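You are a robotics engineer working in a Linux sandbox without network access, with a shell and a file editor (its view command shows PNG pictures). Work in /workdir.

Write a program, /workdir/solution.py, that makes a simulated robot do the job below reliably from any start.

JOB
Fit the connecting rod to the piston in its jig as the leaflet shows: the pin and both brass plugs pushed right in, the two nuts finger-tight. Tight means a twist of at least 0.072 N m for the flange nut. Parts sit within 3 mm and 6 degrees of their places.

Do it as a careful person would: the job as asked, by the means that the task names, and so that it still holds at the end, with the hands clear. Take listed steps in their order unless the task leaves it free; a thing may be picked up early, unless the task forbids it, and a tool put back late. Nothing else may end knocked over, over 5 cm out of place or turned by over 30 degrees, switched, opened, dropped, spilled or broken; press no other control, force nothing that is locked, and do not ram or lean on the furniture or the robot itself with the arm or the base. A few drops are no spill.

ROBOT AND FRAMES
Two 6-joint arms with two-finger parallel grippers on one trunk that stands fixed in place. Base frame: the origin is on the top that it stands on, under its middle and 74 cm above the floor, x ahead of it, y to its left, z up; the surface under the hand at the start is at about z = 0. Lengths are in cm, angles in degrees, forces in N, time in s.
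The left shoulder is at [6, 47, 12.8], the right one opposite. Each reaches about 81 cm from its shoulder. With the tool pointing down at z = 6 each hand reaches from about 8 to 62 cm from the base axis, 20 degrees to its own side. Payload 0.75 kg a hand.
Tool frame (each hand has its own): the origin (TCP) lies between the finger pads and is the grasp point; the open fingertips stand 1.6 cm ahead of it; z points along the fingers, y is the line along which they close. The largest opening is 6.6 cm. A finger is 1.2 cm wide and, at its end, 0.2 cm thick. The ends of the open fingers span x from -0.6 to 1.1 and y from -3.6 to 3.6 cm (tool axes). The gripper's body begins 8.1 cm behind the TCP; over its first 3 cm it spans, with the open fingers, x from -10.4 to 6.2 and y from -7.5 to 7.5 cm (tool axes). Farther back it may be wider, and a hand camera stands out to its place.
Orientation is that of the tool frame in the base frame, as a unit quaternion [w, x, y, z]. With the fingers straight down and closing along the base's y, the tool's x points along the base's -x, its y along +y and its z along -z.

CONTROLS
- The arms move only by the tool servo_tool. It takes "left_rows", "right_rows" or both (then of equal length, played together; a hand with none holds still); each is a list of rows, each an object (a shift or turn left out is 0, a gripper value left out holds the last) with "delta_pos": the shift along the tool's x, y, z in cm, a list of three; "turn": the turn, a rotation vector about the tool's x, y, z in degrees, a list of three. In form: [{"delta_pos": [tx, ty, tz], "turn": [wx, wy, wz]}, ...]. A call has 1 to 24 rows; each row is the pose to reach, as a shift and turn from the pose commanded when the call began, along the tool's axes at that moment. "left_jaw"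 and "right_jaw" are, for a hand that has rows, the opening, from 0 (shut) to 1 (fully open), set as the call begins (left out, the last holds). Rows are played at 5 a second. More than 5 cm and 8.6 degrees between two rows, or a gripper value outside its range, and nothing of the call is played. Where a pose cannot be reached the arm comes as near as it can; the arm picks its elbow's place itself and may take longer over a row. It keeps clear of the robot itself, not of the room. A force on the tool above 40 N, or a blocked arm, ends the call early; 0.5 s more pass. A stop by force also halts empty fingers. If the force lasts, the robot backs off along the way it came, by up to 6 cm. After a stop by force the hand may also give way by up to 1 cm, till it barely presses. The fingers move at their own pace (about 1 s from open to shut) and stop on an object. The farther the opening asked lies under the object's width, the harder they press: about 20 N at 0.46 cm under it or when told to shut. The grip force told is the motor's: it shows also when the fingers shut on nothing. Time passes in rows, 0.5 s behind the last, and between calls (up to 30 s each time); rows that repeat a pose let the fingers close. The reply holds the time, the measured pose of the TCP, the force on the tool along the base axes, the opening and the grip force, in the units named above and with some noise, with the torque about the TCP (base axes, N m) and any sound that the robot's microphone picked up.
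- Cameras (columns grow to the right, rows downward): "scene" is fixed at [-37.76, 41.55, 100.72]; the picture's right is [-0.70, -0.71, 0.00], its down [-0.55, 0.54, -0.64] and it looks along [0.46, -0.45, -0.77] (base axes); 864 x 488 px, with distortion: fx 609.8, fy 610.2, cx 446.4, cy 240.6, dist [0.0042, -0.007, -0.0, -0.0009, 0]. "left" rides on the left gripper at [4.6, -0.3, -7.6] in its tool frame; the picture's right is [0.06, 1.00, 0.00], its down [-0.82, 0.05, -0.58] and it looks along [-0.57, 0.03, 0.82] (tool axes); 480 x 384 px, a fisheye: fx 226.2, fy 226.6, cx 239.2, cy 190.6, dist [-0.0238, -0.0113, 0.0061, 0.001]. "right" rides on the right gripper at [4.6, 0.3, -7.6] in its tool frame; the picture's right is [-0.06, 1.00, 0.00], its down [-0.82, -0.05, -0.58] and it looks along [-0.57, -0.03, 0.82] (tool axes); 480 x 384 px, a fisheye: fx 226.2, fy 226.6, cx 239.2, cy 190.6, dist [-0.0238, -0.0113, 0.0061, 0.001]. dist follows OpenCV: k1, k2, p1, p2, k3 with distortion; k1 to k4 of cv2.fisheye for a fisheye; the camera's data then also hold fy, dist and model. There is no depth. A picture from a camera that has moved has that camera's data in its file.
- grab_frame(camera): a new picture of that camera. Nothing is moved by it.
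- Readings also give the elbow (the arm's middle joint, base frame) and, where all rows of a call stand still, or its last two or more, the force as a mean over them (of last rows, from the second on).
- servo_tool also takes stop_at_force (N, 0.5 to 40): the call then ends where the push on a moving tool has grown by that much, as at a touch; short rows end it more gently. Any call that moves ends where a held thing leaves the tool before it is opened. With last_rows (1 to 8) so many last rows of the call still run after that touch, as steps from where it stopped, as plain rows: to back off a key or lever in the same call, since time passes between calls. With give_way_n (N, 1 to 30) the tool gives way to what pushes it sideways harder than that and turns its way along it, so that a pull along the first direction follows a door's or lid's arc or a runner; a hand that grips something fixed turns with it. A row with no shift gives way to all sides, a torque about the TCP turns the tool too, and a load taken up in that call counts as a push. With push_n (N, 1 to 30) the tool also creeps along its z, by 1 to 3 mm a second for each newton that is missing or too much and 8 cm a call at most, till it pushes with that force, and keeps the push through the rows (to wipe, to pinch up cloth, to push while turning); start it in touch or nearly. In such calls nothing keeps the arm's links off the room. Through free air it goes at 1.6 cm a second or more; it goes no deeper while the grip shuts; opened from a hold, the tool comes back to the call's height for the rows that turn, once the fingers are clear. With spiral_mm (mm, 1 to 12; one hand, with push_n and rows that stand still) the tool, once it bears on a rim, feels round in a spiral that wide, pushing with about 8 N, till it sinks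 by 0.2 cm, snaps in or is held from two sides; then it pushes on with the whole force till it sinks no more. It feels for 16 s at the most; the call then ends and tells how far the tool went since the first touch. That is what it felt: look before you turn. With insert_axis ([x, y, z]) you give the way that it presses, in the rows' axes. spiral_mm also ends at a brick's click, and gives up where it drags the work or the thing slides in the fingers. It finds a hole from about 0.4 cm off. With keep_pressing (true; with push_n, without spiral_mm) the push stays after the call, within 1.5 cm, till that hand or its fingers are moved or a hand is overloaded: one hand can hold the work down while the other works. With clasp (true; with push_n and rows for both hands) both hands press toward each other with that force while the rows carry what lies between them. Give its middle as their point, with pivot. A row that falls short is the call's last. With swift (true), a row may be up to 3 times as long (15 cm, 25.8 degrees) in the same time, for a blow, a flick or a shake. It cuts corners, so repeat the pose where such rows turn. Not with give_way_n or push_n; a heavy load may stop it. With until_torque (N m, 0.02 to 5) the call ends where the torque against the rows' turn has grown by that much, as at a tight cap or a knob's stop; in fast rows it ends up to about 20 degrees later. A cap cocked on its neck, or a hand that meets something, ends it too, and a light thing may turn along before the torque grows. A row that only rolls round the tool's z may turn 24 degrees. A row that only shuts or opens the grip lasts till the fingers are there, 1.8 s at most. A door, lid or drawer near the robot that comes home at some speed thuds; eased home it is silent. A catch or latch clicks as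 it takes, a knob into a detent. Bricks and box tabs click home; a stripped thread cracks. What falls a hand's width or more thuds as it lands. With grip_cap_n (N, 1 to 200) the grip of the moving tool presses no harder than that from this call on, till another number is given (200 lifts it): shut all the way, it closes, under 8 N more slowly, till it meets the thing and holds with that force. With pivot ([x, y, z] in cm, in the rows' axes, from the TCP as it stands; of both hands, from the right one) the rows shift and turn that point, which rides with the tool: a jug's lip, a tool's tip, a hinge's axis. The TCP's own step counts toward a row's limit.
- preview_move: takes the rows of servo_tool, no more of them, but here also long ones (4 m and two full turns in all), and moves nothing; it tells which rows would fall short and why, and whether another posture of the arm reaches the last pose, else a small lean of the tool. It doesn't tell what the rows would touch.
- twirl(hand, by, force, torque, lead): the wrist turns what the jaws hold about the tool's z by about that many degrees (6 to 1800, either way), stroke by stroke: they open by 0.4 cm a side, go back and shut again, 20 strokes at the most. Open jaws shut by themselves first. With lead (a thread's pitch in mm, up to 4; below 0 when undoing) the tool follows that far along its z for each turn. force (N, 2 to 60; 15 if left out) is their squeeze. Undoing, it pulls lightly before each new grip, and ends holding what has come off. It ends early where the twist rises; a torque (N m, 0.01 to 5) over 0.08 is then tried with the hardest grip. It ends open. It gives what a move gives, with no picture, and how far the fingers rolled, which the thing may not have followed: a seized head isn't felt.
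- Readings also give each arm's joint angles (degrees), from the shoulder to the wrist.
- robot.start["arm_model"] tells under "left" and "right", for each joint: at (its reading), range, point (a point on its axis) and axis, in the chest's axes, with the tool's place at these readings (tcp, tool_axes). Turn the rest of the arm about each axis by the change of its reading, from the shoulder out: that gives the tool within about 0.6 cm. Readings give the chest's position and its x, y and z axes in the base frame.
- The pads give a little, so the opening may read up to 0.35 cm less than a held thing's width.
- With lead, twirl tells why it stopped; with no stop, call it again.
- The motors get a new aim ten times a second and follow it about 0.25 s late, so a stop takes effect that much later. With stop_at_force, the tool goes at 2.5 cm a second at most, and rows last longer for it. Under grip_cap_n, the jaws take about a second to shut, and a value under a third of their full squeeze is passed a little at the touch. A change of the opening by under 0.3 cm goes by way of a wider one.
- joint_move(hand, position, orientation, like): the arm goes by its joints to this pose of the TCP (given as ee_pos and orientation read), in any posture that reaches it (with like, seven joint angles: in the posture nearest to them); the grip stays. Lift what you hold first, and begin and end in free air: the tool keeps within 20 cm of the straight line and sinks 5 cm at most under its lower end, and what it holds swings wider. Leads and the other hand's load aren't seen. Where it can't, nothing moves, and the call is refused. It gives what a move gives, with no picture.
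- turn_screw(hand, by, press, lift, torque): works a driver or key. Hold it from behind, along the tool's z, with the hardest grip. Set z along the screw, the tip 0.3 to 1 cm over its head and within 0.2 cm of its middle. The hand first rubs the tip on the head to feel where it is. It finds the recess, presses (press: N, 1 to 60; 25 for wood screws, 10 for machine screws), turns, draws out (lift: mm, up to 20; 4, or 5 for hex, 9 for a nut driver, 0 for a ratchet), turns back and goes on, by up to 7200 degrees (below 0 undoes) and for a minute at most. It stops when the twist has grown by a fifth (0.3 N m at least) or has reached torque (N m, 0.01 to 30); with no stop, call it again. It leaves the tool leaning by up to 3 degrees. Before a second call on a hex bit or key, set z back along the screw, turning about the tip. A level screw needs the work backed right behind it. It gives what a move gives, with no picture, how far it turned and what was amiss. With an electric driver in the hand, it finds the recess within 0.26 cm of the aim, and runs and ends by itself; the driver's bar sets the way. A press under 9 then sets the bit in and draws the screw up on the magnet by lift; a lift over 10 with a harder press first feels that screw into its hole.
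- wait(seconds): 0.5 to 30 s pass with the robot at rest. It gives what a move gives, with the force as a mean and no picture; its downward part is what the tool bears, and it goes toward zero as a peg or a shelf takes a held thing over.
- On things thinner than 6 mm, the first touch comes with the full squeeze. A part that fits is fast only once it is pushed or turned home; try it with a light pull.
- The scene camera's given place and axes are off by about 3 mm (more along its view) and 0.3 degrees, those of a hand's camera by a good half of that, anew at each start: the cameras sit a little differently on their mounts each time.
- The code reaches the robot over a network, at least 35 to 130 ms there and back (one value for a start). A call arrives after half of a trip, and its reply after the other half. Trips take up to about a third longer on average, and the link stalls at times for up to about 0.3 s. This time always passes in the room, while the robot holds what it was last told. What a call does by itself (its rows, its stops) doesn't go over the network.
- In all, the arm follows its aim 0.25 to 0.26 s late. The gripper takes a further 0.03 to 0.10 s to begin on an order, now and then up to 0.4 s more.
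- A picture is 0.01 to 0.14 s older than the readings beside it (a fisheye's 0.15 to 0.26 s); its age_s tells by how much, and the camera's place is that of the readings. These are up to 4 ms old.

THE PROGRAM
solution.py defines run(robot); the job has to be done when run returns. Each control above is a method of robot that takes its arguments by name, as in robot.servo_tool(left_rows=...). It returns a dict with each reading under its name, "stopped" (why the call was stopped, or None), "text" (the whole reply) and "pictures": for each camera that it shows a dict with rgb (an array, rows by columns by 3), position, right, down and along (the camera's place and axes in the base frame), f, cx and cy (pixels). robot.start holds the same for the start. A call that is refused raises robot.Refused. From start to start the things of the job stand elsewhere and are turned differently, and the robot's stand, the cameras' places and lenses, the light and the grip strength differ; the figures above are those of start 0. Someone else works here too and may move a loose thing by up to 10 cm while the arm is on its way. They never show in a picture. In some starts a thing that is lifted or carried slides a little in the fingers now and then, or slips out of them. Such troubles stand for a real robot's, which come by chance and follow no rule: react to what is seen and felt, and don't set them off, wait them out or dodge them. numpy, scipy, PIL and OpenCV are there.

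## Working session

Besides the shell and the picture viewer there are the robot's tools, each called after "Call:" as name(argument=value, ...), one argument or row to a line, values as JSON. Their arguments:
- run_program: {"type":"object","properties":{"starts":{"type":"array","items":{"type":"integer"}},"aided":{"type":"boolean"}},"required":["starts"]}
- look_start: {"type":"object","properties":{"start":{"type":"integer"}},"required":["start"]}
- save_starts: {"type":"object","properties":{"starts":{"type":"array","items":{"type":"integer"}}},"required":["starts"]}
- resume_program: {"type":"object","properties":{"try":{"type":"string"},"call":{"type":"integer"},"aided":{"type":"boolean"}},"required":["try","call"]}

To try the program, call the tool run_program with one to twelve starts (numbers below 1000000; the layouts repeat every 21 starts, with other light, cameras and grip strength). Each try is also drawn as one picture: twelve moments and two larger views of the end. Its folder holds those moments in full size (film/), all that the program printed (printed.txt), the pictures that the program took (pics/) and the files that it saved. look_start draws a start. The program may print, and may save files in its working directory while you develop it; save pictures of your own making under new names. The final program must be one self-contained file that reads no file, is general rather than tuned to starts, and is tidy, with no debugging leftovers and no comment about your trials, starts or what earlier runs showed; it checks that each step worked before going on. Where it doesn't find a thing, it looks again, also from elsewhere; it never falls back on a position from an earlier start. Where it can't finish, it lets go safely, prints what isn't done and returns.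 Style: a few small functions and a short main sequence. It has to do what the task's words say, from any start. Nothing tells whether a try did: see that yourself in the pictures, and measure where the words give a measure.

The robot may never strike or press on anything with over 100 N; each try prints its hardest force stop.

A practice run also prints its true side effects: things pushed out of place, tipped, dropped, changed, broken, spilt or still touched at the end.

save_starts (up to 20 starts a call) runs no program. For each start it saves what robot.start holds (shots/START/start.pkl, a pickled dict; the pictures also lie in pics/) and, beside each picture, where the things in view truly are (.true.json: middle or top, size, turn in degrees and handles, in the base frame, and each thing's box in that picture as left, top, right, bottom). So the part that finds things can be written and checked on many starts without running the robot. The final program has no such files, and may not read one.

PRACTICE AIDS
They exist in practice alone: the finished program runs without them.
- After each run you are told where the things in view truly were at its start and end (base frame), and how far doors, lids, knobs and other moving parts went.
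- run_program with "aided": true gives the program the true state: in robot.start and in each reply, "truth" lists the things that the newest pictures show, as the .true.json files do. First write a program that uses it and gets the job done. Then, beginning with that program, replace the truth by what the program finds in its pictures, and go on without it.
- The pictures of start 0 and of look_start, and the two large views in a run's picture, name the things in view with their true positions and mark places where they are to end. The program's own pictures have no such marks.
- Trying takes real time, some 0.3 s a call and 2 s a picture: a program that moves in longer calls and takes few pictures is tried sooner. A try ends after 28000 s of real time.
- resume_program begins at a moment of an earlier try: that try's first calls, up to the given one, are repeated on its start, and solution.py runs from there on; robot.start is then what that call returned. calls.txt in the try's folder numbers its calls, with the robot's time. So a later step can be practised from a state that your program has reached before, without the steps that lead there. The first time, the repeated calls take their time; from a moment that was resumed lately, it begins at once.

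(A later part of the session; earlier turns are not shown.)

Call:
run_program(
  starts=[21,22,23,24,25,26,27,28,29,30],
  aided=true,
)

```text
start 21: the program ran to its end; ended at 228 s after 102 calls; force stops 0; side effects: none; picture: runs/025_start21/film.png
truly, at the start (base frame, cm): connecting rod middle [30.3, 6.0, 9.0], turned -74.0 degrees; gudgeon pin middle [2.8, 20.1, 0.8], turned -11.0 degrees; pin plug middle [9.9, 5.4, 0.7], turned 93.0 degrees; pin plug middle [11.6, 32.6, 0.7], turned 94.0 degrees; rod shell middle [17.4, 7.5, 0.8], turned 124.0 degrees; setting mandrel middle [17.0, -35.0, 1.7], turned -5.0 degrees; rod cap middle [13.5, -19.4, 1.1], turned -42.0 degrees; flange nut middle [2.8, -18.1, 0.5], turned 156.0 degrees; flange nut middle [20.1, -43.5, 0.5], turned -81.0 degrees; leaflet middle [41.9, -36.0, 13.3], turned -82.0 degrees; blue bench bin middle [59.0, 42.0, 3.8], turned -87.0 degrees; mandrel holder middle [22.1, -32.6, 1.1], turned -72.0 degrees; pin holder middle [15.6, 21.7, 1.1], turned -73.0 degrees
truly, at the end (base frame, cm): connecting rod middle [30.3, 6.0, 9.0], turned -74.0 degrees; gudgeon pin middle [2.8, 20.1, 0.8], turned -11.0 degrees; pin plug middle [9.9, 5.4, 0.7], turned 93.0 degrees; pin plug middle [11.6, 32.6, 0.7], turned 94.0 degrees; rod shell middle [17.4, 7.5, 0.8], turned 124.0 degrees; setting mandrel middle [17.0, -35.0, 1.7], turned -5.0 degrees; rod cap middle [13.5, -19.4, 1.1], turned -42.0 degrees; flange nut middle [2.8, -18.1, 0.5], turned 156.0 degrees; flange nut middle [20.1, -43.5, 0.5], turned -81.0 degrees; mandrel holder middle [22.1, -32.6, 1.1], turned -72.0 degrees; nut holder middle [9.0, -34.0, 0.9], turned -90.0 degrees; leaflet middle [41.9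, -36.0, 13.3], turned -82.0 degrees; piston middle [16.0, -5.0, 7.1], turned -90.0 degrees; pin holder middle [15.6, 21.7, 1.1], turned -73.0 degrees; blue bench bin middle [59.0, 42.0, 3.8], turned -87.0 degrees

start 22: the program ran to its end; ended at 219 s after 99 calls; force stops 0; side effects: none; picture: runs/025_start22/film.png
truly, at the start (base frame, cm): connecting rod middle [8.6, -23.7, 9.0], turned 69.0 degrees; gudgeon pin middle [26.5, -33.4, 1.5], turned 164.0 degrees; pin plug middle [20.9, -20.2, 0.7], turned -173.0 degrees; pin plug middle [22.3, -40.8, 1.4], turned -41.0 degrees; rod shell middle [1.4, 18.3, 0.8], turned -136.0 degrees; setting mandrel middle [6.0, 26.2, 1.7], turned -113.0 degrees; rod cap middle [32.7, 9.7, 1.1], turned -51.0 degrees; flange nut middle [28.5, 21.5, 0.5], turned -33.0 degrees; flange nut middle [29.9, 25.3, 0.5], turned -97.0 degrees; piston middle [14.0, -10.0, 7.1], turned 90.0 degrees; nut holder middle [21.0, 19.0, 0.9], turned 90.0 degrees; pin holder middle [24.9, -36.3, 1.1], turned 53.0 degrees; rod holder middle [8.6, -23.7, 6.1], turned 69.0 degrees; mandrel holder middle [9.0, 14.0, 1.1], turned 90.0 degrees
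truly, at the end (base frame, cm): connecting rod middle [8.6, -23.7, 9.0], turned 69.0 degrees; gudgeon pin middle [26.5, -33.4, 1.5], turned 164.0 degrees; pin plug middle [20.9, -20.2, 0.7], turned -173.0 degrees; pin plug middle [22.3, -40.8, 1.4], turned -41.0 degrees; rod shell middle [1.4, 18.3, 0.8], turned -136.0 degrees; setting mandrel middle [6.0, 26.2, 1.7], turned -113.0 degrees; rod cap middle [32.7, 9.7, 1.1], turned -51.0 degrees; flange nut middle [28.5, 21.5, 0.5], turned -33.0 degrees; flange nut middle [29.9, 25.3, 0.5], turned -97.0 degrees; pin holder middle [24.9, -36.3, 1.1], turned 53.0 degrees; rod holder middle [8.6, -23.7, 6.1], turned 69.0 degrees; piston middle [14.0, -10.0, 7.1], turned 90.0 degrees; nut holder middle [21.0, 19.0, 0.9], turned 90.0 degrees

start 23: the program ran to its end; ended at 210 s after 98 calls; force stops 0; side effects: none; picture: runs/025_start23/film.png
truly, at the start (base frame, cm): connecting rod middle [-0.7, -26.0, 9.0], turned 115.0 degrees; gudgeon pin middle [29.4, -35.7, 0.8], turned -173.0 degrees; pin plug middle [28.5, -26.4, 0.7], turned -56.0 degrees; pin plug middle [31.7, -40.5, 0.7], turned 78.0 degrees; rod shell middle [9.7, -5.3, 1.8], turned -46.0 degrees; setting mandrel middle [19.9, -5.9, 2.7], turned 120.0 degrees; rod cap middle [21.3, 7.9, 1.1], turned -16.0 degrees; flange nut middle [30.8, 19.1, 0.5], turned -147.0 degrees; flange nut middle [15.0, 25.8, 0.5], turned 99.0 degrees; piston middle [14.0, -10.0, 7.1], turned 90.0 degrees; pin holder middle [22.0, -36.0, 1.1], turned 90.0 degrees; rod holder middle [-0.7, -26.0, 6.1], turned 115.0 degrees; nut holder middle [21.0, 19.0, 0.9], turned 90.0 degrees
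truly, at the end (base frame, cm): connecting rod middle [-0.7, -26.0, 9.0], turned 115.0 degrees; gudgeon pin middle [29.4, -35.7, 0.8], turned -173.0 degrees; pin plug middle [28.5, -26.4, 0.7], turned -56.0 degrees; pin plug middle [31.7, -40.5, 0.7], turned 78.0 degrees; rod shell middle [9.7, -5.3, 1.8], turned -46.0 degrees; setting mandrel middle [19.9, -5.9, 2.7], turned 120.0 degrees; rod cap middle [21.3, 7.9, 1.1], turned -16.0 degrees; flange nut middle [30.8, 19.1, 0.5], turned -147.0 degrees; flange nut middle [15.0, 25.8, 0.5], turned 99.0 degrees; pin holder middle [22.0, -36.0, 1.1], turned 90.0 degrees; piston middle [14.0, -10.0, 7.1], turned 90.0 degrees; rod holder middle [-0.7, -26.0, 6.1], turned 115.0 degrees; nut holder middle [21.0, 19.0, 0.9], turned 90.0 degrees

start 24: the program ran to its end; ended at 217 s after 101 calls; force stops 0; side effects: none; picture: runs/025_start24/film.png
truly, at the start (base frame, cm): connecting rod middle [22.9, 19.1, 9.0], turned -51.0 degrees; gudgeon pin middle [5.6, 24.6, 0.8], turned -88.0 degrees; pin plug middle [1.5, 17.6, 0.7], turned 107.0 degrees; pin plug middle [3.5, 34.0, 0.7], turned -147.0 degrees; rod shell middle [21.3, -11.7, 0.8], turned 52.0 degrees; setting mandrel middle [0.6, -18.4, 1.7], turned -157.0 degrees; rod cap middle [32.3, -6.1, 1.1], turned 177.0 degrees; flange nut middle [9.9, -19.2, 0.5], turned -29.0 degrees; flange nut middle [1.5, -25.2, 0.5], turned 124.0 degrees; leaflet middle [51.2, -21.1, 13.3], turned -98.0 degrees; piston middle [16.0, 0.0, 7.1], turned -90.0 degrees; rod holder middle [22.9, 19.1, 6.1], turned -51.0 degrees; mandrel holder middle [21.0, -24.0, 1.1], turned -90.0 degrees; pin holder middle [9.6, 24.7, 1.1], turned -87.0 degrees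; nut holder middle [9.0, -29.0, 0.9], turned -90.0 degrees
truly, at the end (base frame, cm): connecting rod middle [22.9, 19.1, 9.0], turned -51.0 degrees; gudgeon pin middle [5.6, 24.6, 0.8], turned -88.0 degrees; pin plug middle [1.5, 17.6, 0.7], turned 107.0 degrees; pin plug middle [3.5, 34.0, 0.7], turned -147.0 degrees; rod shell middle [26.8, -11.7, 0.8], turned 52.0 degrees; setting mandrel middle [0.6, -18.4, 1.7], turned -157.0 degrees; rod cap middle [32.3, -6.1, 1.1], turned 177.0 degrees; flange nut middle [9.9, -19.2, 0.5], turned -29.0 degrees; flange nut middle [1.5, -25.2, 0.5], turned 124.0 degrees; nut holder middle [9.0, -29.0, 0.9], turned -90.0 degrees; mandrel holder middle [21.0, -24.0, 1.1], turned -90.0 degrees; piston middle [16.0, 0.0, 7.1], turned -90.0 degrees; rod holder middle [22.9, 19.1, 6.1], turned -51.0 degrees; pin holder middle [9.6, 24.7, 1.1], turned -87.0 degrees; blue bench bin middle [59.0, 47.0, 3.8], turned -87.0 degrees

start 25: the program ran to its end; ended at 232 s after 105 calls; force stops 0; side effects: none; picture: runs/025_start25/film.png
truly, at the start (base frame, cm): connecting rod middle [28.3, 17.1, 9.0], turned -120.0 degrees; gudgeon pin middle [-6.2, 28.2, 0.8], turned 124.0 degrees; pin plug middle [9.1, 21.2, 0.7], turned -142.0 degrees; pin plug middle [-3.1, 34.7, 0.7], turned -112.0 degrees; rod shell middle [18.4, -12.6, 1.1], turned -93.0 degrees; setting mandrel middle [7.0, -32.6, 1.7], turned 28.0 degrees; rod cap middle [7.2, -15.3, 1.1], turned -65.0 degrees; flange nut middle [-7.7, -21.0, 0.5], turned 96.0 degrees; flange nut middle [9.8, -27.5, 0.5], turned -90.0 degrees; leaflet middle [34.4, -27.7, 13.3], turned -83.0 degrees; piston middle [11.0, 5.0, 7.1], turned -90.0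 degrees; rod holder middle [28.3, 17.1, 6.1], turned -120.0 degrees; mandrel holder middle [16.0, -19.1, 1.1], turned -85.0 degrees; nut holder middle [4.0, -24.0, 0.9], turned -90.0 degrees
truly, at the end (base frame, cm): connecting rod middle [28.3, 17.1, 9.0], turned -120.0 degrees; gudgeon pin middle [-6.2, 28.2, 0.8], turned 124.0 degrees; pin plug middle [9.1, 21.2, 0.7], turned -142.0 degrees; pin plug middle [-3.1, 34.7, 0.7], turned -112.0 degrees; rod shell middle [18.4, -12.6, 1.1], turned -93.0 degrees; setting mandrel middle [7.0, -32.6, 1.7], turned 28.0 degrees; rod cap middle [7.2, -15.3, 1.1], turned -65.0 degrees; flange nut middle [-7.7, -21.0, 0.5], turned 96.0 degrees; flange nut middle [9.8, -27.5, 0.5], turned -90.0 degrees; nut holder middle [4.0, -24.0, 0.9], turned -90.0 degrees; mandrel holder middle [16.0, -19.1, 1.1], turned -85.0 degrees; piston middle [11.0, 5.0, 7.1], turned -90.0 degrees; leaflet middle [34.4, -27.7, 13.3], turned -83.0 degrees; blue bench bin middle [54.0, 52.0, 3.8], turned -87.0 degrees; pin holder middle [3.0, 31.0, 1.1], turned -90.0 degrees; rod holder middle [28.3, 17.1, 6.1], turned -120.0 degrees

start 26: the program ran to its end; ended at 224 s after 100 calls; force stops 0; side effects: none; picture: runs/025_start26/film.png
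truly, at the start (base frame, cm): connecting rod middle [33.5, 15.4, 9.0], turned -98.0 degrees; gudgeon pin middle [3.1, 25.1, 0.8], turned -36.0 degrees; pin plug middle [12.2, 10.9, 0.7], turned 37.0 degrees; pin plug middle [18.3, 35.6, 1.0], turned -11.0 degrees; rod shell middle [15.8, -19.7, 0.8], turned -90.0 degrees; setting mandrel middle [9.8, -12.7, 1.7], turned 122.0 degrees; rod cap middle [32.1, 4.1, 1.1], turned -34.0 degrees; flange nut middle [-0.5, -25.6, 0.5], turned -112.0 degrees; flange nut middle [3.5, -26.5, 0.5], turned 61.0 degrees; piston middle [16.0, 0.0, 7.1], turned -90.0 degrees; leaflet middle [51.5, -17.0, 13.3], turned -94.0 degrees; rod holder middle [33.5, 15.4, 6.1], turned -98.0 degrees; mandrel holder middle [21.0, -24.0, 1.1], turned -90.0 degrees; nut holder middle [9.0, -29.0, 0.9], turned -90.0 degrees; pin holder middle [15.2, 30.4, 1.1], turned -74.0 degrees
truly, at the end (base frame, cm): connecting rod middle [33.5, 15.4, 9.0], turned -98.0 degrees; pin plug middle [12.2, 10.9, 0.7], turned 37.0 degrees; pin plug middle [18.3, 35.6, 1.0], turned -11.0 degrees; rod shell middle [15.8, -19.7, 0.8], turned -90.0 degrees; setting mandrel middle [9.8, -12.7, 1.7], turned 122.0 degrees; rod cap middle [32.1, 4.1, 1.1], turned -34.0 degrees; flange nut middle [-0.5, -25.6, 0.5], turned -112.0 degrees; flange nut middle [3.5, -26.5, 0.5], turned 61.0 degrees; nut holder middle [9.0, -29.0, 0.9], turned -90.0 degrees; mandrel holder middle [21.0, -24.0, 1.1], turned -90.0 degrees; piston middle [16.0, 0.0, 7.1], turned -90.0 degrees; pin holder middle [15.2, 30.4, 1.1], turned -74.0 degrees; rod holder middle [33.5, 15.4, 6.1], turned -98.0 degrees

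start 27: the program ran to its end; ended at 223 s after 103 calls; force stops 0; side effects: none; picture: runs/025_start27/film.png
truly, at the start (base frame, cm): connecting rod middle [31.9, 16.9, 9.0], turned -61.0 degrees; gudgeon pin middle [1.8, 17.4, 0.8], turned 129.0 degrees; pin plug middle [12.1, 13.1, 0.7], turned -42.0 degrees; pin plug middle [14.3, 36.5, 0.7], turned 131.0 degrees; rod shell middle [7.5, -17.0, 0.8], turned -37.0 degrees; setting mandrel middle [18.4, -11.6, 1.7], turned -89.0 degrees; rod cap middle [22.6, -38.5, 1.1], turned -132.0 degrees; flange nut middle [12.1, -18.6, 0.5], turned 174.0 degrees; flange nut middle [13.5, -23.2, 0.5], turned 0.0 degrees; leaflet middle [49.5, -24.5, 13.3], turned -72.0 degrees; blue bench bin middle [59.0, 47.0, 3.8], turned -87.0 degrees; mandrel holder middle [21.0, -24.0, 1.1], turned -90.0 degrees; nut holder middle [9.0, -29.0, 0.9], turned -90.0 degrees; rod holder middle [31.9, 16.9, 6.1], turned -61.0 degrees; pin holder middle [11.7, 25.5, 1.1], turned -98.0 degrees
truly, at the end (base frame, cm): connecting rod middle [31.9, 16.9, 9.0], turned -61.0 degrees; gudgeon pin middle [1.8, 17.4, 0.8], turned 129.0 degrees; pin plug middle [12.1, 13.1, 0.7], turned -42.0 degrees; pin plug middle [14.3, 36.5, 0.7], turned 131.0 degrees; rod shell middle [7.5, -17.0, 0.8], turned -37.0 degrees; setting mandrel middle [18.4, -11.6, 1.7], turned -89.0 degrees; rod cap middle [27.3, -32.5, 1.1], turned -140.0 degrees; flange nut middle [12.1, -18.6, 0.5], turned 174.0 degrees; flange nut middle [13.5, -23.2, 0.5], turned 0.0 degrees; mandrel holder middle [21.0, -24.0, 1.1], turned -90.0 degrees; nut holder middle [9.0, -29.0, 0.9], turned -90.0 degrees; leaflet middle [49.5, -24.5, 13.3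], turned -72.0 degrees; piston middle [16.0, 0.0, 7.1], turned -90.0 degrees; pin holder middle [11.7, 25.5, 1.1], turned -98.0 degrees; rod holder middle [31.9, 16.9, 6.1], turned -61.0 degrees

start 28: the program ran to its end; ended at 215 s after 101 calls; force stops 0; side effects: none; picture: runs/025_start28/film.png
truly, at the start (base frame, cm): connecting rod middle [25.0, 22.8, 9.0], turned -109.0 degrees; gudgeon pin middle [7.5, 20.6, 1.2], turned 146.0 degrees; pin plug middle [11.9, 9.5, 0.7], turned 33.0 degrees; pin plug middle [4.1, 29.9, 0.7], turned -168.0 degrees; rod shell middle [26.5, 10.5, 0.8], turned 25.0 degrees; setting mandrel middle [22.1, -11.7, 1.7], turned -16.0 degrees; rod cap middle [3.1, -15.6, 1.1], turned 140.0 degrees; flange nut middle [14.3, -26.4, 0.5], turned -1.0 degrees; flange nut middle [3.2, -30.9, 1.7], turned 64.0 degrees; leaflet middle [50.1, -23.1, 13.3], turned -72.0 degrees; rod holder middle [25.0, 22.8, 6.1], turned -109.0 degrees; piston middle [16.0, 0.0, 7.1], turned -90.0 degrees; mandrel holder middle [21.0, -24.0, 1.1], turned -90.0 degrees; pin holder middle [11.2, 20.3, 1.1], turned -102.0 degrees; nut holder middle [3.5, -27.3, 0.9], turned -126.0 degrees
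truly, at the end (base frame, cm): connecting rod middle [25.0, 22.8, 9.0], turned -109.0 degrees; gudgeon pin middle [7.5, 20.6, 1.2], turned 146.0 degrees; pin plug middle [11.9, 9.5, 0.7], turned 33.0 degrees; pin plug middle [4.1, 29.9, 0.7], turned -168.0 degrees; rod shell middle [26.5, 10.5, 0.8], turned 25.0 degrees; setting mandrel middle [22.1, -11.7, 1.7], turned -16.0 degrees; rod cap middle [3.1, -15.6, 1.1], turned 140.0 degrees; flange nut middle [14.3, -26.4, 0.5], turned -1.0 degrees; flange nut middle [3.2, -30.9, 1.7], turned 64.0 degrees; nut holder middle [3.5, -27.3, 0.9], turned -126.0 degrees; mandrel holder middle [21.0, -24.0, 1.1], turned -90.0 degrees; piston middle [16.0, 0.0, 7.1], turned -90.0 degrees; rod holder middle [25.0, 22.8, 6.1], turned -109.0 degrees; pin holder middle [11.2, 20.3, 1.1], turned -102.0 degrees

start 29: the program ran to its end; ended at 222 s after 100 calls; force stops 0; side effects: none; picture: runs/025_start29/film.png
truly, at the start (base frame, cm): connecting rod middle [4.7, -16.0, 9.0], turned 104.0 degrees; gudgeon pin middle [37.2, -24.8, 1.2], turned -161.0 degrees; pin plug middle [24.8, -18.9, 0.7], turned 73.0 degrees; pin plug middle [27.1, -43.4, 0.7], turned -175.0 degrees; rod shell middle [8.8, 25.0, 0.8], turned 63.0 degrees; setting mandrel middle [7.9, 11.2, 1.7], turned 66.0 degrees; rod cap middle [33.1, 37.3, 1.1], turned 148.0 degrees; flange nut middle [34.0, 21.6, 0.5], turned 25.0 degrees; flange nut middle [32.7, 26.4, 0.5], turned 1.0 degrees; nut holder middle [26.0, 24.0, 0.9], turned 90.0 degrees; pin holder middle [33.5, -28.7, 1.1], turned 90.0 degrees; mandrel holder middle [6.4, 20.7, 1.1], turned 120.0 degrees
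truly, at the end (base frame, cm): connecting rod middle [4.7, -16.0, 9.0], turned 104.0 degrees; gudgeon pin middle [37.2, -24.8, 1.2], turned -161.0 degrees; pin plug middle [24.8, -18.9, 0.7], turned 73.0 degrees; pin plug middle [27.1, -43.4, 0.7], turned -175.0 degrees; rod shell middle [8.8, 25.0, 0.8], turned 63.0 degrees; setting mandrel middle [7.9, 11.2, 1.7], turned 66.0 degrees; rod cap middle [33.1, 37.3, 1.1], turned 148.0 degrees; flange nut middle [34.0, 21.6, 0.5], turned 25.0 degrees; flange nut middle [32.7, 26.4, 0.5], turned 1.0 degrees; pin holder middle [33.5, -28.7, 1.1], turned 90.0 degrees; rod holder middle [4.7, -16.0, 6.1], turned 104.0 degrees; piston middle [19.0, -5.0, 7.1], turned 90.0 degrees; nut holder middle [26.0, 24.0, 0.9], turned 90.0 degrees

start 30: the program ran to its end; ended at 217 s after 101 calls; force stops 0; side effects: none; picture: runs/025_start30/film.png
truly, at the start (base frame, cm): connecting rod middle [34.3, 15.5, 9.0], turned -84.0 degrees; gudgeon pin middle [-0.1, 26.3, 0.8], turned 57.0 degrees; pin plug middle [4.4, 19.7, 0.7], turned -175.0 degrees; pin plug middle [15.5, 35.8, 0.7], turned 19.0 degrees; rod shell middle [23.0, 12.1, 0.8], turned -3.0 degrees; setting mandrel middle [27.4, -31.1, 1.7], turned 60.0 degrees; rod cap middle [33.4, 3.4, 1.1], turned -176.0 degrees; flange nut middle [5.6, -19.4, 0.5], turned -69.0 degrees; flange nut middle [1.1, -27.4, 0.5], turned 114.0 degrees; piston middle [16.0, 0.0, 7.1], turned -90.0 degrees; rod holder middle [34.3, 15.5, 6.1], turned -84.0 degrees; leaflet middle [45.2, -24.9, 13.3], turned -79.0 degrees; pin holder middle [13.2, 26.0, 1.1], turned -118.0 degrees; mandrel holder middle [21.0, -24.0, 1.1], turned -90.0 degrees; nut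 holder middle [9.0, -29.0, 0.9], turned -90.0 degrees
truly, at the end (base frame, cm): connecting rod middle [34.3, 15.5, 9.0], turned -84.0 degrees; gudgeon pin middle [-0.1, 26.3, 0.8], turned 57.0 degrees; pin plug middle [4.4, 19.7, 0.7], turned -175.0 degrees; pin plug middle [15.5, 35.8, 0.7], turned 19.0 degrees; rod shell middle [23.0, 12.1, 0.8], turned -3.0 degrees; setting mandrel middle [27.4, -31.1, 1.7], turned 60.0 degrees; rod cap middle [33.4, 3.4, 1.1], turned -176.0 degrees; flange nut middle [5.6, -19.4, 0.5], turned -69.0 degrees; flange nut middle [1.1, -27.4, 0.5], turned 114.0 degrees; mandrel holder middle [21.0, -24.0, 1.1], turned -90.0 degrees; leaflet middle [45.2, -24.9, 13.3], turned -79.0 degrees; nut holder middle [9.0, -29.0, 0.9], turned -90.0 degrees; piston middle [16.0, 0.0, 7.1], turned -90.0 degrees; pin holder middle [13.2, 26.0, 1.1], turned -118.0 degrees; rod holder middle [34.3, 15.5, 6.1], turned -84.0 degrees
```

Call:
run_program(
  starts=[31,32,33,34,35,36,37,38,39,40],
  aided=true,
)

```text
start 31: the program ran to its end; ended at 228 s after 102 calls; force stops 0; side effects: none; picture: runs/026_start31/film.png
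truly, at the start (base frame, cm): connecting rod middle [33.3, 11.1, 9.0], turned -82.0 degrees; gudgeon pin middle [1.4, 26.6, 0.8], turned 53.0 degrees; pin plug middle [4.9, 18.0, 0.7], turned -3.0 degrees; pin plug middle [3.1, 35.1, 0.7], turned -54.0 degrees; rod shell middle [20.1, -7.4, 0.8], turned -90.0 degrees; setting mandrel middle [14.8, -29.8, 1.7], turned -100.0 degrees; rod cap middle [29.7, -3.4, 1.1], turned -153.0 degrees; flange nut middle [5.8, -15.1, 0.5], turned -134.0 degrees; flange nut middle [14.9, -20.0, 0.5], turned 87.0 degrees; leaflet middle [48.5, -18.6, 13.3], turned -95.0 degrees; rod holder middle [33.3, 11.1, 6.1], turned -82.0 degrees; piston middle [16.0, 5.0, 7.1], turned -90.0 degrees; mandrel holder middle [21.0, -19.0, 1.1], turned -90.0 degrees; nut holder middle [9.0, -24.0, 0.9], turned -90.0 degrees; pin holder middle [8.0, 31.0, 1.1], turned -90.0 degrees
truly, at the end (base frame, cm): connecting rod middle [33.3, 11.1, 9.0], turned -82.0 degrees; gudgeon pin middle [1.4, 26.6, 0.8], turned 53.0 degrees; pin plug middle [4.9, 18.0, 0.7], turned -3.0 degrees; pin plug middle [3.1, 35.1, 0.7], turned -54.0 degrees; rod shell middle [20.1, -7.4, 0.8], turned -90.0 degrees; setting mandrel middle [14.8, -29.8, 1.7], turned -100.0 degrees; rod cap middle [29.7, -3.4, 1.1], turned -153.0 degrees; flange nut middle [5.8, -15.1, 0.5], turned -134.0 degrees; flange nut middle [14.9, -20.0, 0.5], turned 87.0 degrees; nut holder middle [9.0, -24.0, 0.9], turned -90.0 degrees; mandrel holder middle [21.0, -19.0, 1.1], turned -90.0 degrees; piston middle [16.0, 5.0, 7.1], turned -90.0 degrees; leaflet middle [48.5, -18.6, 13.3], turned -95.0 degrees; pin holder middle [8.0, 31.0, 1.1], turned -90.0 degrees; blue bench bin middle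 [59.0, 52.0, 3.8], turned -87.0 degrees

start 32: the program ran to its end; ended at 214 s after 100 calls; force stops 0; side effects: none; picture: runs/026_start32/film.png
truly, at the start (base frame, cm): connecting rod middle [4.4, -18.3, 9.0], turned 79.0 degrees; gudgeon pin middle [34.0, -24.8, 1.2], turned 1.0 degrees; pin plug middle [23.0, -24.4, 0.7], turned -140.0 degrees; pin plug middle [20.9, -38.1, 0.7], turned -24.0 degrees; rod shell middle [13.7, 8.4, 0.8], turned 104.0 degrees; setting mandrel middle [7.0, 10.7, 1.7], turned 118.0 degrees; rod cap middle [32.5, 12.3, 1.1], turned -24.0 degrees; flange nut middle [25.5, 4.8, 0.5], turned -15.0 degrees; flange nut middle [36.1, 26.2, 0.5], turned 150.0 degrees; piston middle [19.0, -5.0, 7.1], turned 90.0 degrees; nut holder middle [26.0, 24.0, 0.9], turned 90.0 degrees; pin holder middle [30.6, -28.2, 1.1], turned 92.0 degrees; mandrel holder middle [14.0, 19.0, 1.1], turned 90.0 degrees; rod holder middle [4.4, -18.3, 6.1], turned 79.0 degrees
truly, at the end (base frame, cm): connecting rod middle [4.4, -18.3, 9.0], turned 79.0 degrees; gudgeon pin middle [34.0, -24.8, 1.2], turned 1.0 degrees; pin plug middle [23.0, -24.4, 0.7], turned -140.0 degrees; pin plug middle [20.9, -38.1, 0.7], turned -24.0 degrees; rod shell middle [13.7, 8.4, 0.8], turned 104.0 degrees; setting mandrel middle [7.0, 10.7, 1.7], turned 118.0 degrees; rod cap middle [26.9, 13.5, 1.1], turned -7.0 degrees; flange nut middle [25.5, 4.8, 0.5], turned -15.0 degrees; flange nut middle [36.1, 26.2, 0.5], turned 150.0 degrees; pin holder middle [30.6, -28.2, 1.1], turned 92.0 degrees; rod holder middle [4.4, -18.3, 6.1], turned 79.0 degrees; piston middle [19.0, -5.0, 7.1], turned 90.0 degrees; nut holder middle [26.0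, 24.0, 0.9], turned 90.0 degrees; mandrel holder middle [14.0, 19.0, 1.1], turned 90.0 degrees

start 33: the program ran to its end; ended at 216 s after 100 calls; force stops 0; side effects: none; picture: runs/026_start33/film.png
truly, at the start (base frame, cm): connecting rod middle [33.8, 17.9, 9.0], turned -59.0 degrees; gudgeon pin middle [13.4, 15.0, 1.2], turned -144.0 degrees; pin plug middle [22.1, 10.5, 1.0], turned -106.0 degrees; pin plug middle [12.8, 32.5, 0.7], turned 114.0 degrees; rod shell middle [25.3, -21.4, 1.1], turned -41.0 degrees; setting mandrel middle [14.1, -9.6, 1.7], turned 163.0 degrees; rod cap middle [8.7, -17.0, 1.1], turned 45.0 degrees; flange nut middle [22.8, -12.0, 0.5], turned -174.0 degrees; flange nut middle [9.6, -29.6, 1.7], turned -12.0 degrees; leaflet middle [49.6, -22.4, 13.3], turned -107.0 degrees; mandrel holder middle [21.7, -23.9, 1.1], turned -91.0 degrees; blue bench bin middle [59.0, 47.0, 3.8], turned -87.0 degrees; nut holder middle [7.8, -28.3, 0.9], turned -110.0 degrees; piston middle [16.0, 0.0, 7.1], turned -90.0 degrees; rod holder middle [33.8, 17.9, 6.1], turned -59.0 degrees
truly, at the end (base frame, cm): connecting rod middle [33.8, 17.9, 9.0], turned -59.0 degrees; gudgeon pin middle [13.4, 15.0, 1.2], turned -144.0 degrees; pin plug middle [22.1, 10.5, 1.0], turned -106.0 degrees; pin plug middle [12.8, 32.5, 0.7], turned 114.0 degrees; rod shell middle [25.3, -21.4, 1.1], turned -41.0 degrees; setting mandrel middle [14.1, -9.6, 1.7], turned 163.0 degrees; rod cap middle [8.7, -17.0, 1.1], turned 45.0 degrees; flange nut middle [22.8, -12.0, 0.5], turned -174.0 degrees; flange nut middle [9.6, -29.6, 1.7], turned -12.0 degrees; nut holder middle [7.8, -28.3, 0.9], turned -110.0 degrees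; mandrel holder middle [21.7, -23.9, 1.1], turned -91.0 degrees; piston middle [16.0, 0.0, 7.1], turned -90.0 degrees; rod holder middle [33.8, 17.9, 6.1], turned -59.0 degrees; leaflet middle [49.6, -22.4, 13.3], turned -107.0 degrees; pin holder middle [15.4, 19.3, 1.1], turned -60.0 degrees; blue bench bin middle [59.0, 47.0, 3.8], turned -87.0 degrees

start 34: the program ran to its end; ended at 239 s after 104 calls; force stops 0; side effects: none; picture: runs/026_start34/film.png
truly, at the start (base frame, cm): connecting rod middle [21.8, 18.3, 9.0], turned -88.0 degrees; gudgeon pin middle [13.4, 29.0, 0.8], turned -104.0 degrees; pin plug middle [7.7, 13.3, 0.7], turned 97.0 degrees; pin plug middle [3.4, 34.5, 0.7], turned 129.0 degrees; rod shell middle [2.7, -32.1, 0.8], turned 68.0 degrees; setting mandrel middle [15.9, -30.0, 1.7], turned 21.0 degrees; rod cap middle [12.1, -16.6, 1.1], turned -42.0 degrees; flange nut middle [-1.0, -27.1, 0.5], turned 152.0 degrees; flange nut middle [14.9, -25.6, 0.5], turned -89.0 degrees; leaflet middle [39.3, -20.7, 13.3], turned -87.0 degrees; blue bench bin middle [59.0, 47.0, 3.8], turned -87.0 degrees; mandrel holder middle [21.0, -24.0, 1.1], turned -90.0 degrees; nut holder middle [9.0, -29.0, 0.9], turned -90.0 degrees; rod holder middle [21.8, 18.3, 6.1], turned -88.0 degrees
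truly, at the end (base frame, cm): connecting rod middle [21.8, 18.3, 9.0], turned -88.0 degrees; gudgeon pin middle [13.4, 29.0, 0.8], turned -104.0 degrees; pin plug middle [7.7, 13.3, 0.7], turned 97.0 degrees; pin plug middle [3.4, 34.5, 0.7], turned 129.0 degrees; rod shell middle [2.7, -32.1, 0.8], turned 68.0 degrees; setting mandrel middle [15.9, -30.0, 1.7], turned 21.0 degrees; rod cap middle [12.1, -16.6, 1.1], turned -42.0 degrees; flange nut middle [-1.0, -27.1, 0.5], turned 152.0 degrees; flange nut middle [14.9, -25.6, 0.5], turned -89.0 degrees; nut holder middle [9.0, -29.0, 0.9], turned -90.0 degrees; mandrel holder middle [21.0, -24.0, 1.1], turned -90.0 degrees; piston middle [16.0, 0.0, 7.1], turned -90.0 degrees; leaflet middle [39.3, -20.7, 13.3], turned -87.0 degrees; rod holder middle [21.8, 18.3, 6.1], turned -88.0 degrees; pin holder middle [8.0, 26.0, 1.1], turned -90.0 degrees

start 35: the program ran to its end; ended at 207 s after 95 calls; force stops 0; side effects: none; picture: runs/026_start35/film.png
truly, at the start (base frame, cm): connecting rod middle [32.5, 9.9, 9.0], turned -92.0 degrees; gudgeon pin middle [23.6, 18.5, 0.8], turned -82.0 degrees; pin plug middle [9.8, 11.0, 0.7], turned 137.0 degrees; pin plug middle [0.0, 32.7, 0.7], turned -145.0 degrees; rod shell middle [15.8, -31.6, 0.8], turned -170.0 degrees; setting mandrel middle [31.0, 1.2, 1.7], turned -177.0 degrees; rod cap middle [11.7, -13.0, 1.1], turned 146.0 degrees; flange nut middle [-3.0, -13.0, 0.5], turned -120.0 degrees; flange nut middle [14.9, -27.3, 0.5], turned 144.0 degrees; leaflet middle [40.8, -30.3, 13.3], turned -82.0 degrees; mandrel holder middle [21.0, -24.0, 1.1], turned -90.0 degrees; nut holder middle [10.3, -23.3, 0.9], turned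 -111.0 degrees; blue bench bin middle [59.0, 47.0, 3.8], turned -87.0 degrees; pin holder middle [20.1, 18.5, 1.1], turned -76.0 degrees
truly, at the end (base frame, cm): connecting rod middle [32.5, 9.9, 9.0], turned -92.0 degrees; gudgeon pin middle [23.6, 18.5, 0.8], turned -82.0 degrees; pin plug middle [9.8, 11.0, 0.7], turned 137.0 degrees; pin plug middle [0.0, 32.7, 0.7], turned -145.0 degrees; rod shell middle [15.8, -31.6, 0.8], turned -170.0 degrees; setting mandrel middle [31.0, 1.2, 1.7], turned -177.0 degrees; rod cap middle [11.7, -13.0, 1.1], turned 146.0 degrees; flange nut middle [-3.0, -13.0, 0.5], turned -120.0 degrees; flange nut middle [14.9, -27.3, 0.5], turned 144.0 degrees; mandrel holder middle [21.0, -24.0, 1.1], turned -90.0 degrees; nut holder middle [10.3, -23.3, 0.9], turned -111.0 degrees; leaflet middle [40.8, -30.3, 13.3], turned -82.0 degrees; piston middle [16.0, 0.0, 7.1], turned -90.0 degrees; pin holder middle [20.1, 18.5, 1.1], turned -76.0 degrees; blue bench bin middle [59.0, 47.0, 3.8], turned -87.0 degrees

start 36: the program ran to its end; ended at 199 s after 99 calls; force stops 0; side effects: none; picture: runs/026_start36/film.png
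truly, at the start (base frame, cm): connecting rod middle [0.8, -10.9, 9.0], turned 96.0 degrees; gudgeon pin middle [27.6, -23.2, 0.8], turned -168.0 degrees; pin plug middle [18.2, -16.2, 0.7], turned 5.0 degrees; pin plug middle [17.0, -33.0, 0.7], turned -176.0 degrees; rod shell middle [22.3, 39.0, 0.8], turned 96.0 degrees; setting mandrel middle [29.5, 18.7, 1.7], turned 122.0 degrees; rod cap middle [0.7, 12.0, 1.1], turned 46.0 degrees; flange nut middle [20.3, 15.3, 0.5], turned 86.0 degrees; flange nut middle [14.8, 32.3, 0.5], turned -4.0 degrees; nut holder middle [21.0, 29.0, 0.9], turned 90.0 degrees; pin holder middle [31.9, -21.2, 1.1], turned 106.0 degrees
truly, at the end (base frame, cm): connecting rod middle [0.8, -10.9, 9.0], turned 96.0 degrees; gudgeon pin middle [27.6, -23.2, 0.8], turned -168.0 degrees; pin plug middle [18.2, -16.2, 0.7], turned 5.0 degrees; pin plug middle [17.0, -33.0, 0.7], turned -176.0 degrees; rod shell middle [22.3, 39.0, 0.8], turned 96.0 degrees; setting mandrel middle [29.5, 18.7, 1.7], turned 122.0 degrees; rod cap middle [0.7, 12.0, 1.1], turned 46.0 degrees; flange nut middle [20.3, 15.3, 0.5], turned 86.0 degrees; flange nut middle [14.8, 32.3, 0.5], turned -4.0 degrees; pin holder middle [31.9, -21.2, 1.1], turned 106.0 degrees; rod holder middle [0.8, -10.9, 6.1], turned 96.0 degrees; piston middle [14.0, 0.0, 7.1], turned 90.0 degrees; nut holder middle [21.0, 29.0, 0.9], turned 90.0 degrees; mandrel holder middle [9.0, 24.0, 1.1], turned 90.0 degrees

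start 37: the program ran to its end; ended at 194 s after 98 calls; force stops 0; side effects: none; picture: runs/026_start37/film.png
truly, at the start (base frame, cm): connecting rod middle [1.8, -22.3, 9.0], turned 125.0 degrees; gudgeon pin middle [25.5, -33.6, 0.8], turned 62.0 degrees; pin plug middle [32.4, -34.3, 0.7], turned -139.0 degrees; pin plug middle [26.9, -52.7, 0.7], turned 99.0 degrees; rod shell middle [11.0, -5.1, 1.8], turned 125.0 degrees; setting mandrel middle [24.8, 29.4, 1.7], turned -100.0 degrees; rod cap middle [0.8, -9.7, 1.1], turned -34.0 degrees; flange nut middle [26.8, 7.1, 0.5], turned 94.0 degrees; flange nut middle [28.4, 18.9, 0.5], turned 175.0 degrees; pin holder middle [16.6, -27.8, 1.1], turned 108.0 degrees; nut holder middle [21.0, 19.0, 0.9], turned 90.0 degrees
truly, at the end (base frame, cm): connecting rod middle [1.8, -22.3, 9.0], turned 125.0 degrees; gudgeon pin middle [25.5, -33.6, 0.8], turned 62.0 degrees; pin plug middle [32.4, -34.3, 0.7], turned -139.0 degrees; pin plug middle [26.9, -52.7, 0.7], turned 99.0 degrees; rod shell middle [11.0, -5.1, 1.8], turned 125.0 degrees; setting mandrel middle [24.8, 29.4, 1.7], turned -100.0 degrees; rod cap middle [0.8, -9.7, 1.1], turned -34.0 degrees; flange nut middle [26.8, 7.1, 0.5], turned 94.0 degrees; flange nut middle [28.4, 18.9, 0.5], turned 175.0 degrees; pin holder middle [16.6, -27.8, 1.1], turned 108.0 degrees; rod holder middle [1.8, -22.3, 6.1], turned 125.0 degrees; nut holder middle [21.0, 19.0, 0.9], turned 90.0 degrees; piston middle [14.0, -10.0, 7.1], turned 90.0 degrees

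start 38: the program ran to its end; ended at 216 s after 101 calls; force stops 0; side effects: none; picture: runs/026_start38/film.png
truly, at the start (base frame, cm): connecting rod middle [18.0, 17.0, 9.0], turned -90.0 degrees; gudgeon pin middle [2.8, 28.3, 0.8], turned 94.0 degrees; pin plug middle [5.4, 12.1, 0.7], turned -27.0 degrees; pin plug middle [-2.8, 33.4, 0.7], turned -11.0 degrees; rod shell middle [29.2, -11.6, 0.8], turned -142.0 degrees; setting mandrel middle [17.7, -38.3, 1.7], turned -170.0 degrees; rod cap middle [1.2, -16.4, 1.1], turned -54.0 degrees; flange nut middle [-0.6, -34.7, 0.5], turned -92.0 degrees; flange nut middle [3.1, -31.3, 0.5], turned -108.0 degrees; mandrel holder middle [21.0, -24.0, 1.1], turned -90.0 degrees; nut holder middle [9.0, -29.0, 0.9], turned -90.0 degrees; leaflet middle [53.2, -15.3, 13.3], turned -105.0 degrees; blue bench bin middle [59.0, 47.0, 3.8], turned -87.0 degrees; piston middle [16.0, 0.0, 7.1], turned -90.0 degrees; rod holder middle [18.0, 17.0, 6.1], turned -90.0 degrees; pin holder middle [8.0, 26.0, 1.1], turned -90.0 degrees
truly, at the end (base frame, cm): connecting rod middle [18.0, 17.2, 9.0], turned -92.0 degrees; gudgeon pin middle [2.8, 28.3, 0.8], turned 94.0 degrees; pin plug middle [5.4, 12.1, 0.7], turned -27.0 degrees; pin plug middle [-2.8, 33.4, 0.7], turned -11.0 degrees; rod shell middle [29.2, -11.6, 0.8], turned -142.0 degrees; setting mandrel middle [17.7, -38.3, 1.7], turned -170.0 degrees; rod cap middle [1.2, -16.4, 1.1], turned -54.0 degrees; flange nut middle [-0.6, -34.7, 0.5], turned -92.0 degrees; flange nut middle [3.1, -31.3, 0.5], turned -108.0 degrees; mandrel holder middle [21.0, -24.0, 1.1], turned -90.0 degrees; nut holder middle [9.0, -29.0, 0.9],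 turned -90.0 degrees; piston middle [16.0, 0.0, 7.1], turned -90.0 degrees; leaflet middle [53.2, -15.3, 13.3], turned -105.0 degrees; pin holder middle [8.0, 26.0, 1.1], turned -90.0 degrees; rod holder middle [18.0, 17.2, 6.1], turned -92.0 degrees; blue bench bin middle [59.0, 47.0, 3.8], turned -87.0 degrees

start 39: the program ran to its end; ended at 205 s after 98 calls; force stops 0; side effects: none; picture: runs/026_start39/film.png
truly, at the start (base frame, cm): connecting rod middle [2.5, -21.4, 9.0], turned 67.0 degrees; gudgeon pin middle [28.7, -37.4, 0.8], turned -138.0 degrees; pin plug middle [20.2, -20.9, 0.7], turned -92.0 degrees; pin plug middle [26.1, -46.6, 0.7], turned 14.0 degrees; rod shell middle [16.4, -20.1, 0.8], turned 2.0 degrees; setting mandrel middle [11.8, 24.4, 1.7], turned 180.0 degrees; rod cap middle [31.9, 17.6, 1.1], turned -130.0 degrees; flange nut middle [21.6, 10.4, 0.5], turned -45.0 degrees; flange nut middle [23.1, 7.0, 0.5], turned -96.0 degrees; pin holder middle [22.0, -36.0, 1.1], turned 90.0 degrees; piston middle [14.0, -10.0, 7.1], turned 90.0 degrees; rod holder middle [2.5, -21.4, 6.1], turned 67.0 degrees; nut holder middle [21.0, 19.0, 0.9], turned 90.0 degrees
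truly, at the end (base frame, cm): connecting rod middle [2.5, -21.4, 9.0], turned 67.0 degrees; gudgeon pin middle [28.7, -37.4, 0.8], turned -138.0 degrees; pin plug middle [20.2, -20.9, 0.7], turned -92.0 degrees; pin plug middle [26.1, -46.6, 0.7], turned 14.0 degrees; rod shell middle [16.4, -20.1, 0.8], turned 2.0 degrees; setting mandrel middle [11.8, 24.4, 1.7], turned 180.0 degrees; rod cap middle [31.9, 17.6, 1.1], turned -130.0 degrees; flange nut middle [29.2, 10.4, 0.5], turned -36.0 degrees; flange nut middle [23.1, 7.0, 0.5], turned -96.0 degrees; pin holder middle [22.0, -36.0, 1.1], turned 90.0 degrees; rod holder middle [2.5, -21.4, 6.1], turned 67.0 degrees; piston middle [14.0, -10.0, 7.1], turned 90.0 degrees; nut holder middle [21.0, 19.0, 0.9], turned 90.0 degrees

start 40: the program ran to its end; ended at 212 s after 101 calls; force stops 0; side effects: none; picture: runs/026_start40/film.png
truly, at the start (base frame, cm): connecting rod middle [29.8, 20.0, 9.0], turned -59.0 degrees; gudgeon pin middle [7.9, 19.1, 0.8], turned 93.0 degrees; pin plug middle [3.3, 11.7, 0.7], turned 79.0 degrees; pin plug middle [4.2, 35.4, 0.7], turned 74.0 degrees; rod shell middle [3.8, -13.7, 0.8], turned 121.0 degrees; setting mandrel middle [29.2, -13.1, 1.7], turned 67.0 degrees; rod cap middle [33.1, -27.3, 1.1], turned 49.0 degrees; flange nut middle [1.1, -27.3, 0.5], turned -161.0 degrees; flange nut middle [12.4, -23.9, 1.7], turned 173.0 degrees; mandrel holder middle [21.0, -24.0, 1.1], turned -90.0 degrees; blue bench bin middle [59.0, 47.0, 3.8], turned -87.0 degrees; leaflet middle [54.7, -13.5, 13.3], turned -108.0 degrees; nut holder middle [11.6, -20.9, 0.9], turned -118.0 degrees; rod holder middle [29.8, 20.0, 6.1], turned -59.0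 degrees; piston middle [16.0, 0.0, 7.1], turned -90.0 degrees
truly, at the end (base frame, cm): connecting rod middle [29.8, 20.0, 9.0], turned -59.0 degrees; gudgeon pin middle [7.9, 19.1, 0.8], turned 93.0 degrees; pin plug middle [3.3, 11.7, 0.7], turned 79.0 degrees; pin plug middle [4.2, 35.4, 0.7], turned 74.0 degrees; rod shell middle [-1.6, -17.5, 0.8], turned 122.0 degrees; setting mandrel middle [29.2, -13.1, 1.7], turned 67.0 degrees; rod cap middle [33.1, -27.3, 1.1], turned 49.0 degrees; flange nut middle [1.1, -27.3, 0.5], turned -161.0 degrees; flange nut middle [12.4, -23.9, 1.7], turned 173.0 degrees; nut holder middle [11.6, -20.9, 0.9], turned -118.0 degrees; mandrel holder middle [21.0, -24.0, 1.1], turned -90.0 degrees; piston middle [16.0, 0.0, 7.1], turned -90.0 degrees; rod holder middle [29.8, 20.0, 6.1], turned -59.0 degrees
```

```bash
cd /workdir; grep -h "TROUBLE\|!!" runs/02[56]_*/log.txt | cut -c1-250; for d in runs/02[56]_*; do echo $d $(grep -h "sighting" $d/log.txt | awk '{print $4}') $(grep "cal " $d/log.txt | sed 's/.*)\]//') $(grep -h "MB\|\] cpu" $d/log.txt| awk '{print $4}'); done
```

```text
[95 207s] !! servo_tool None ["right hand out of reach, approached as far as the arm can: row 15 (row 15: the arm would meet the robot's body; short by 0.2 cm and 3.0 degrees)"]
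[95 207s] TROUBLE the arm was stopped on its way [ 38.8  -30.92 148.53   5.35  63.67 -76.72]
[76 145s] !! servo_tool None ["left hand out of reach, approached as far as the arm can: row 5 (row 5: the arm would meet the robot's body; short by 0.6 cm and 10.0 degrees)"]
[76 145s] TROUBLE the arm was stopped on its way [-95.37  47.35  39.16   2.66  98.44  33.27]
[49 92s] !! servo_tool None ["left hand out of reach, approached as far as the arm can: row 1 (row 1: the arm would meet the robot's body; short by 0.3 cm and 8.0 degrees)"]
[49 92s] TROUBLE the arm was stopped on its way [-123.25  -31.72  147.2     5.88   69.15   36.56]
runs/025_start21 0.63 0.6 0.61 0.65 0.56 0.55 0.54 0.59 [15.91 -5.01 0. 0. 0. 90.26] cpu 12.1 [array([ 24.45 263.65
runs/025_start22 0.53 0.57 0.59 0.55 0.56 0.57 0.58 0.59 [ 13.53 -10.15 0. 0. 0. 90.17] cpu 11.82 [array([-0.27, 26.57 262.95
runs/025_start23 0.54 0.55 0.61 0.52 0.5 0.53 0.55 0.57 [ 13.61 -10.38 0. 0. 0. 90.19] cpu 12.34 [array([ 22.43 261.31
runs/025_start24 0.58 0.58 0.59 0.61 0.54 0.58 0.55 0.62 [16.21 0.22 0. 0. 0. 91.03] cpu 11.26 [array([ 23.74 262.59
runs/025_start25 0.57 0.59 0.58 0.62 0.55 0.54 0.39 0.4 [11.11 5.36 0. 0. 0. 89.27] cpu 12.26 [array([-0.01, 27.19 269.9
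runs/025_start26 0.6 0.59 0.62 0.64 0.59 0.57 0.58 0.61 [16.36 0.1 0. 0. 0. 89.9 ] cpu 10.87 [array([-0.63, 24.03 263.65
runs/025_start27 0.59 0.54 0.37 0.61 0.56 0.59 0.6 0.63 [16.21 -0.3 0. 0. 0. 90.05] cpu 11.17 [array([ 25.04 266.56
runs/025_start28 0.6 0.59 0.59 0.64 0.55 0.58 0.58 0.42 [16.7 -0.27 0. 0. 0. 90.37] cpu 11.72 [array([ 25.55 268.77
runs/025_start29 0.54 0.51 0.56 0.59 0.52 0.56 0.57 0.57 [18.71 -5.14 0. 0. 0. 89.07] cpu 11.09 [array([-1.45, 25.37 263.45
runs/025_start30 0.52 0.6 0.62 0.62 0.51 0.55 0.54 0.56 [16.79 0.03 0. 0. 0. 90.05] cpu 11.0 [array([-1.48, 23.06 265.11
runs/026_start31 0.58 0.55 0.42 0.63 0.54 0.56 0.55 0.6 [16.13 4.8 0. 0. 0. 90.45] cpu 12.67 [array([ 24.55 265.21
runs/026_start32 0.59 0.57 0.62 0.65 0.55 0.54 0.56 0.38 [19.21 -4.56 0. 0. 0. 90.44] cpu 12.0 [array([-0.07, 26.0 268.74
runs/026_start33 0.56 0.55 0.55 0.61 0.52 0.53 0.52 0.4 [15.85 0.19 0. 0. 0. 89.96] cpu 12.29 [array([ 29.2 265.99
runs/026_start34 0.6 0.59 0.64 0.65 0.57 0.6 0.55 0.62 [16.79 0.25 0. 0. 0. 90.49] cpu 12.64 [array([-0.84, 28.91 263.12
runs/026_start35 0.53 0.56 0.41 0.57 0.55 0.54 0.37 0.4 [16.28 0.76 0. 0. 0. 90.03] cpu 12.26 [array([-1. 22.93 262.93
runs/026_start36 0.54 0.53 0.56 0.6 0.61 0.6 0.59 0.65 [14.04 -0.05 0. 0. 0. 90.14] cpu 12.57 [array([ 22.89 263.34
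runs/026_start37 0.55 0.54 0.59 0.54 0.55 0.57 0.57 0.61 [13.92 -9.91 0. 0. 0. 90.18] cpu 12.4 [array([ 21.07 262.98
runs/026_start38 0.56 0.55 0.57 0.61 0.54 0.56 0.55 0.59 [15.71 -0.04 0. 0. 0. 90.11] cpu 11.97 [array([ 23.16 265.78
runs/026_start39 0.57 0.55 0.62 0.56 0.54 0.51 0.54 0.57 [ 14.75 -10.02 0. 0. 0. 90.13] cpu 12.51 [array([ 24.32 262.82
runs/026_start40 0.59 0.57 0.61 0.61 0.53 0.54 0.55 0.59 [16.42 0.04 0. 0. 0. 90.4 ] cpu 12.04 [array([ 23.62 264.54
```

```bash
cd /workdir && grep -B4 "TROUBLE" runs/02[56]_*/log.txt | cut -c1-150; grep "route\|views\|pin\|nut\|rod\|mandrel" runs/026_start38/log.txt | awk '!($3=="route" && $5==0.0)' | cut -c1-150
```

```text
runs/026_start35/log.txt-[94 203s] rod shell [15.8, -31.6, 0.8]
runs/026_start35/log.txt-[94 203s] views right [0. 1. 0.]
runs/026_start35/log.txt-[94 203s] route 16 0.0
runs/026_start35/log.txt-[95 207s] !! servo_tool None ["right hand out of reach, approached as far as the arm can: row 15 (row 15: the arm would meet 
runs/026_start35/log.txt:[95 207s] TROUBLE the arm was stopped on its way [ 38.8  -30.92 148.53   5.35  63.67 -76.72]
--
runs/026_start37/log.txt-[70 133s] route 25 0.0
runs/026_start37/log.txt-[73 140s] route 11 21.97
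runs/026_start37/log.txt-[75 143s] route 13 76.64
runs/026_start37/log.txt-[76 145s] !! servo_tool None ["left hand out of reach, approached as far as the arm can: row 5 (row 5: the arm would meet the
runs/026_start37/log.txt:[76 145s] TROUBLE the arm was stopped on its way [-95.37  47.35  39.16   2.66  98.44  33.27]
--
runs/026_start38/log.txt-[43 78s] route 27 0.0
runs/026_start38/log.txt-[46 86s] route 21 0.0
runs/026_start38/log.txt-[48 91s] route 13 0.0
runs/026_start38/log.txt-[49 92s] !! servo_tool None ["left hand out of reach, approached as far as the arm can: row 1 (row 1: the arm would meet the 
runs/026_start38/log.txt:[49 92s] TROUBLE the arm was stopped on its way [-123.25  -31.72  147.2     5.88   69.15   36.56]
[36 54s] views left [0. 0. 0.]
[43 78s] pin plug [-2.8, 33.4, 0.7]
[43 78s] views left [0. 1. 0.]
[49 92s] gudgeon pin [2.8, 28.3, 0.8]
[49 92s] views left [0.   4.67 3.67]
[55 106s] pin plug [5.4, 12.1, 0.7]
[55 106s] views left [0. 0. 0.]
[62 126s] rod shell [29.2, -11.6, 0.8]
[62 126s] views right [0. 0. 0.]
[71 150s] rod cap [1.2, -16.4, 1.1]
[71 150s] views right [0. 0. 0.]
[78 165s] flange nut [3.1, -31.3, 0.5]
[78 165s] views right [1.67 1.48 0.  ]
[85 180s] flange nut [-0.6, -34.7, 0.5]
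[85 180s] views right [0.   7.67 0.  ]
[93 198s] setting mandrel [17.7, -38.3, 1.7]
[93 198s] views right [0.   5.67 0.  ]
```

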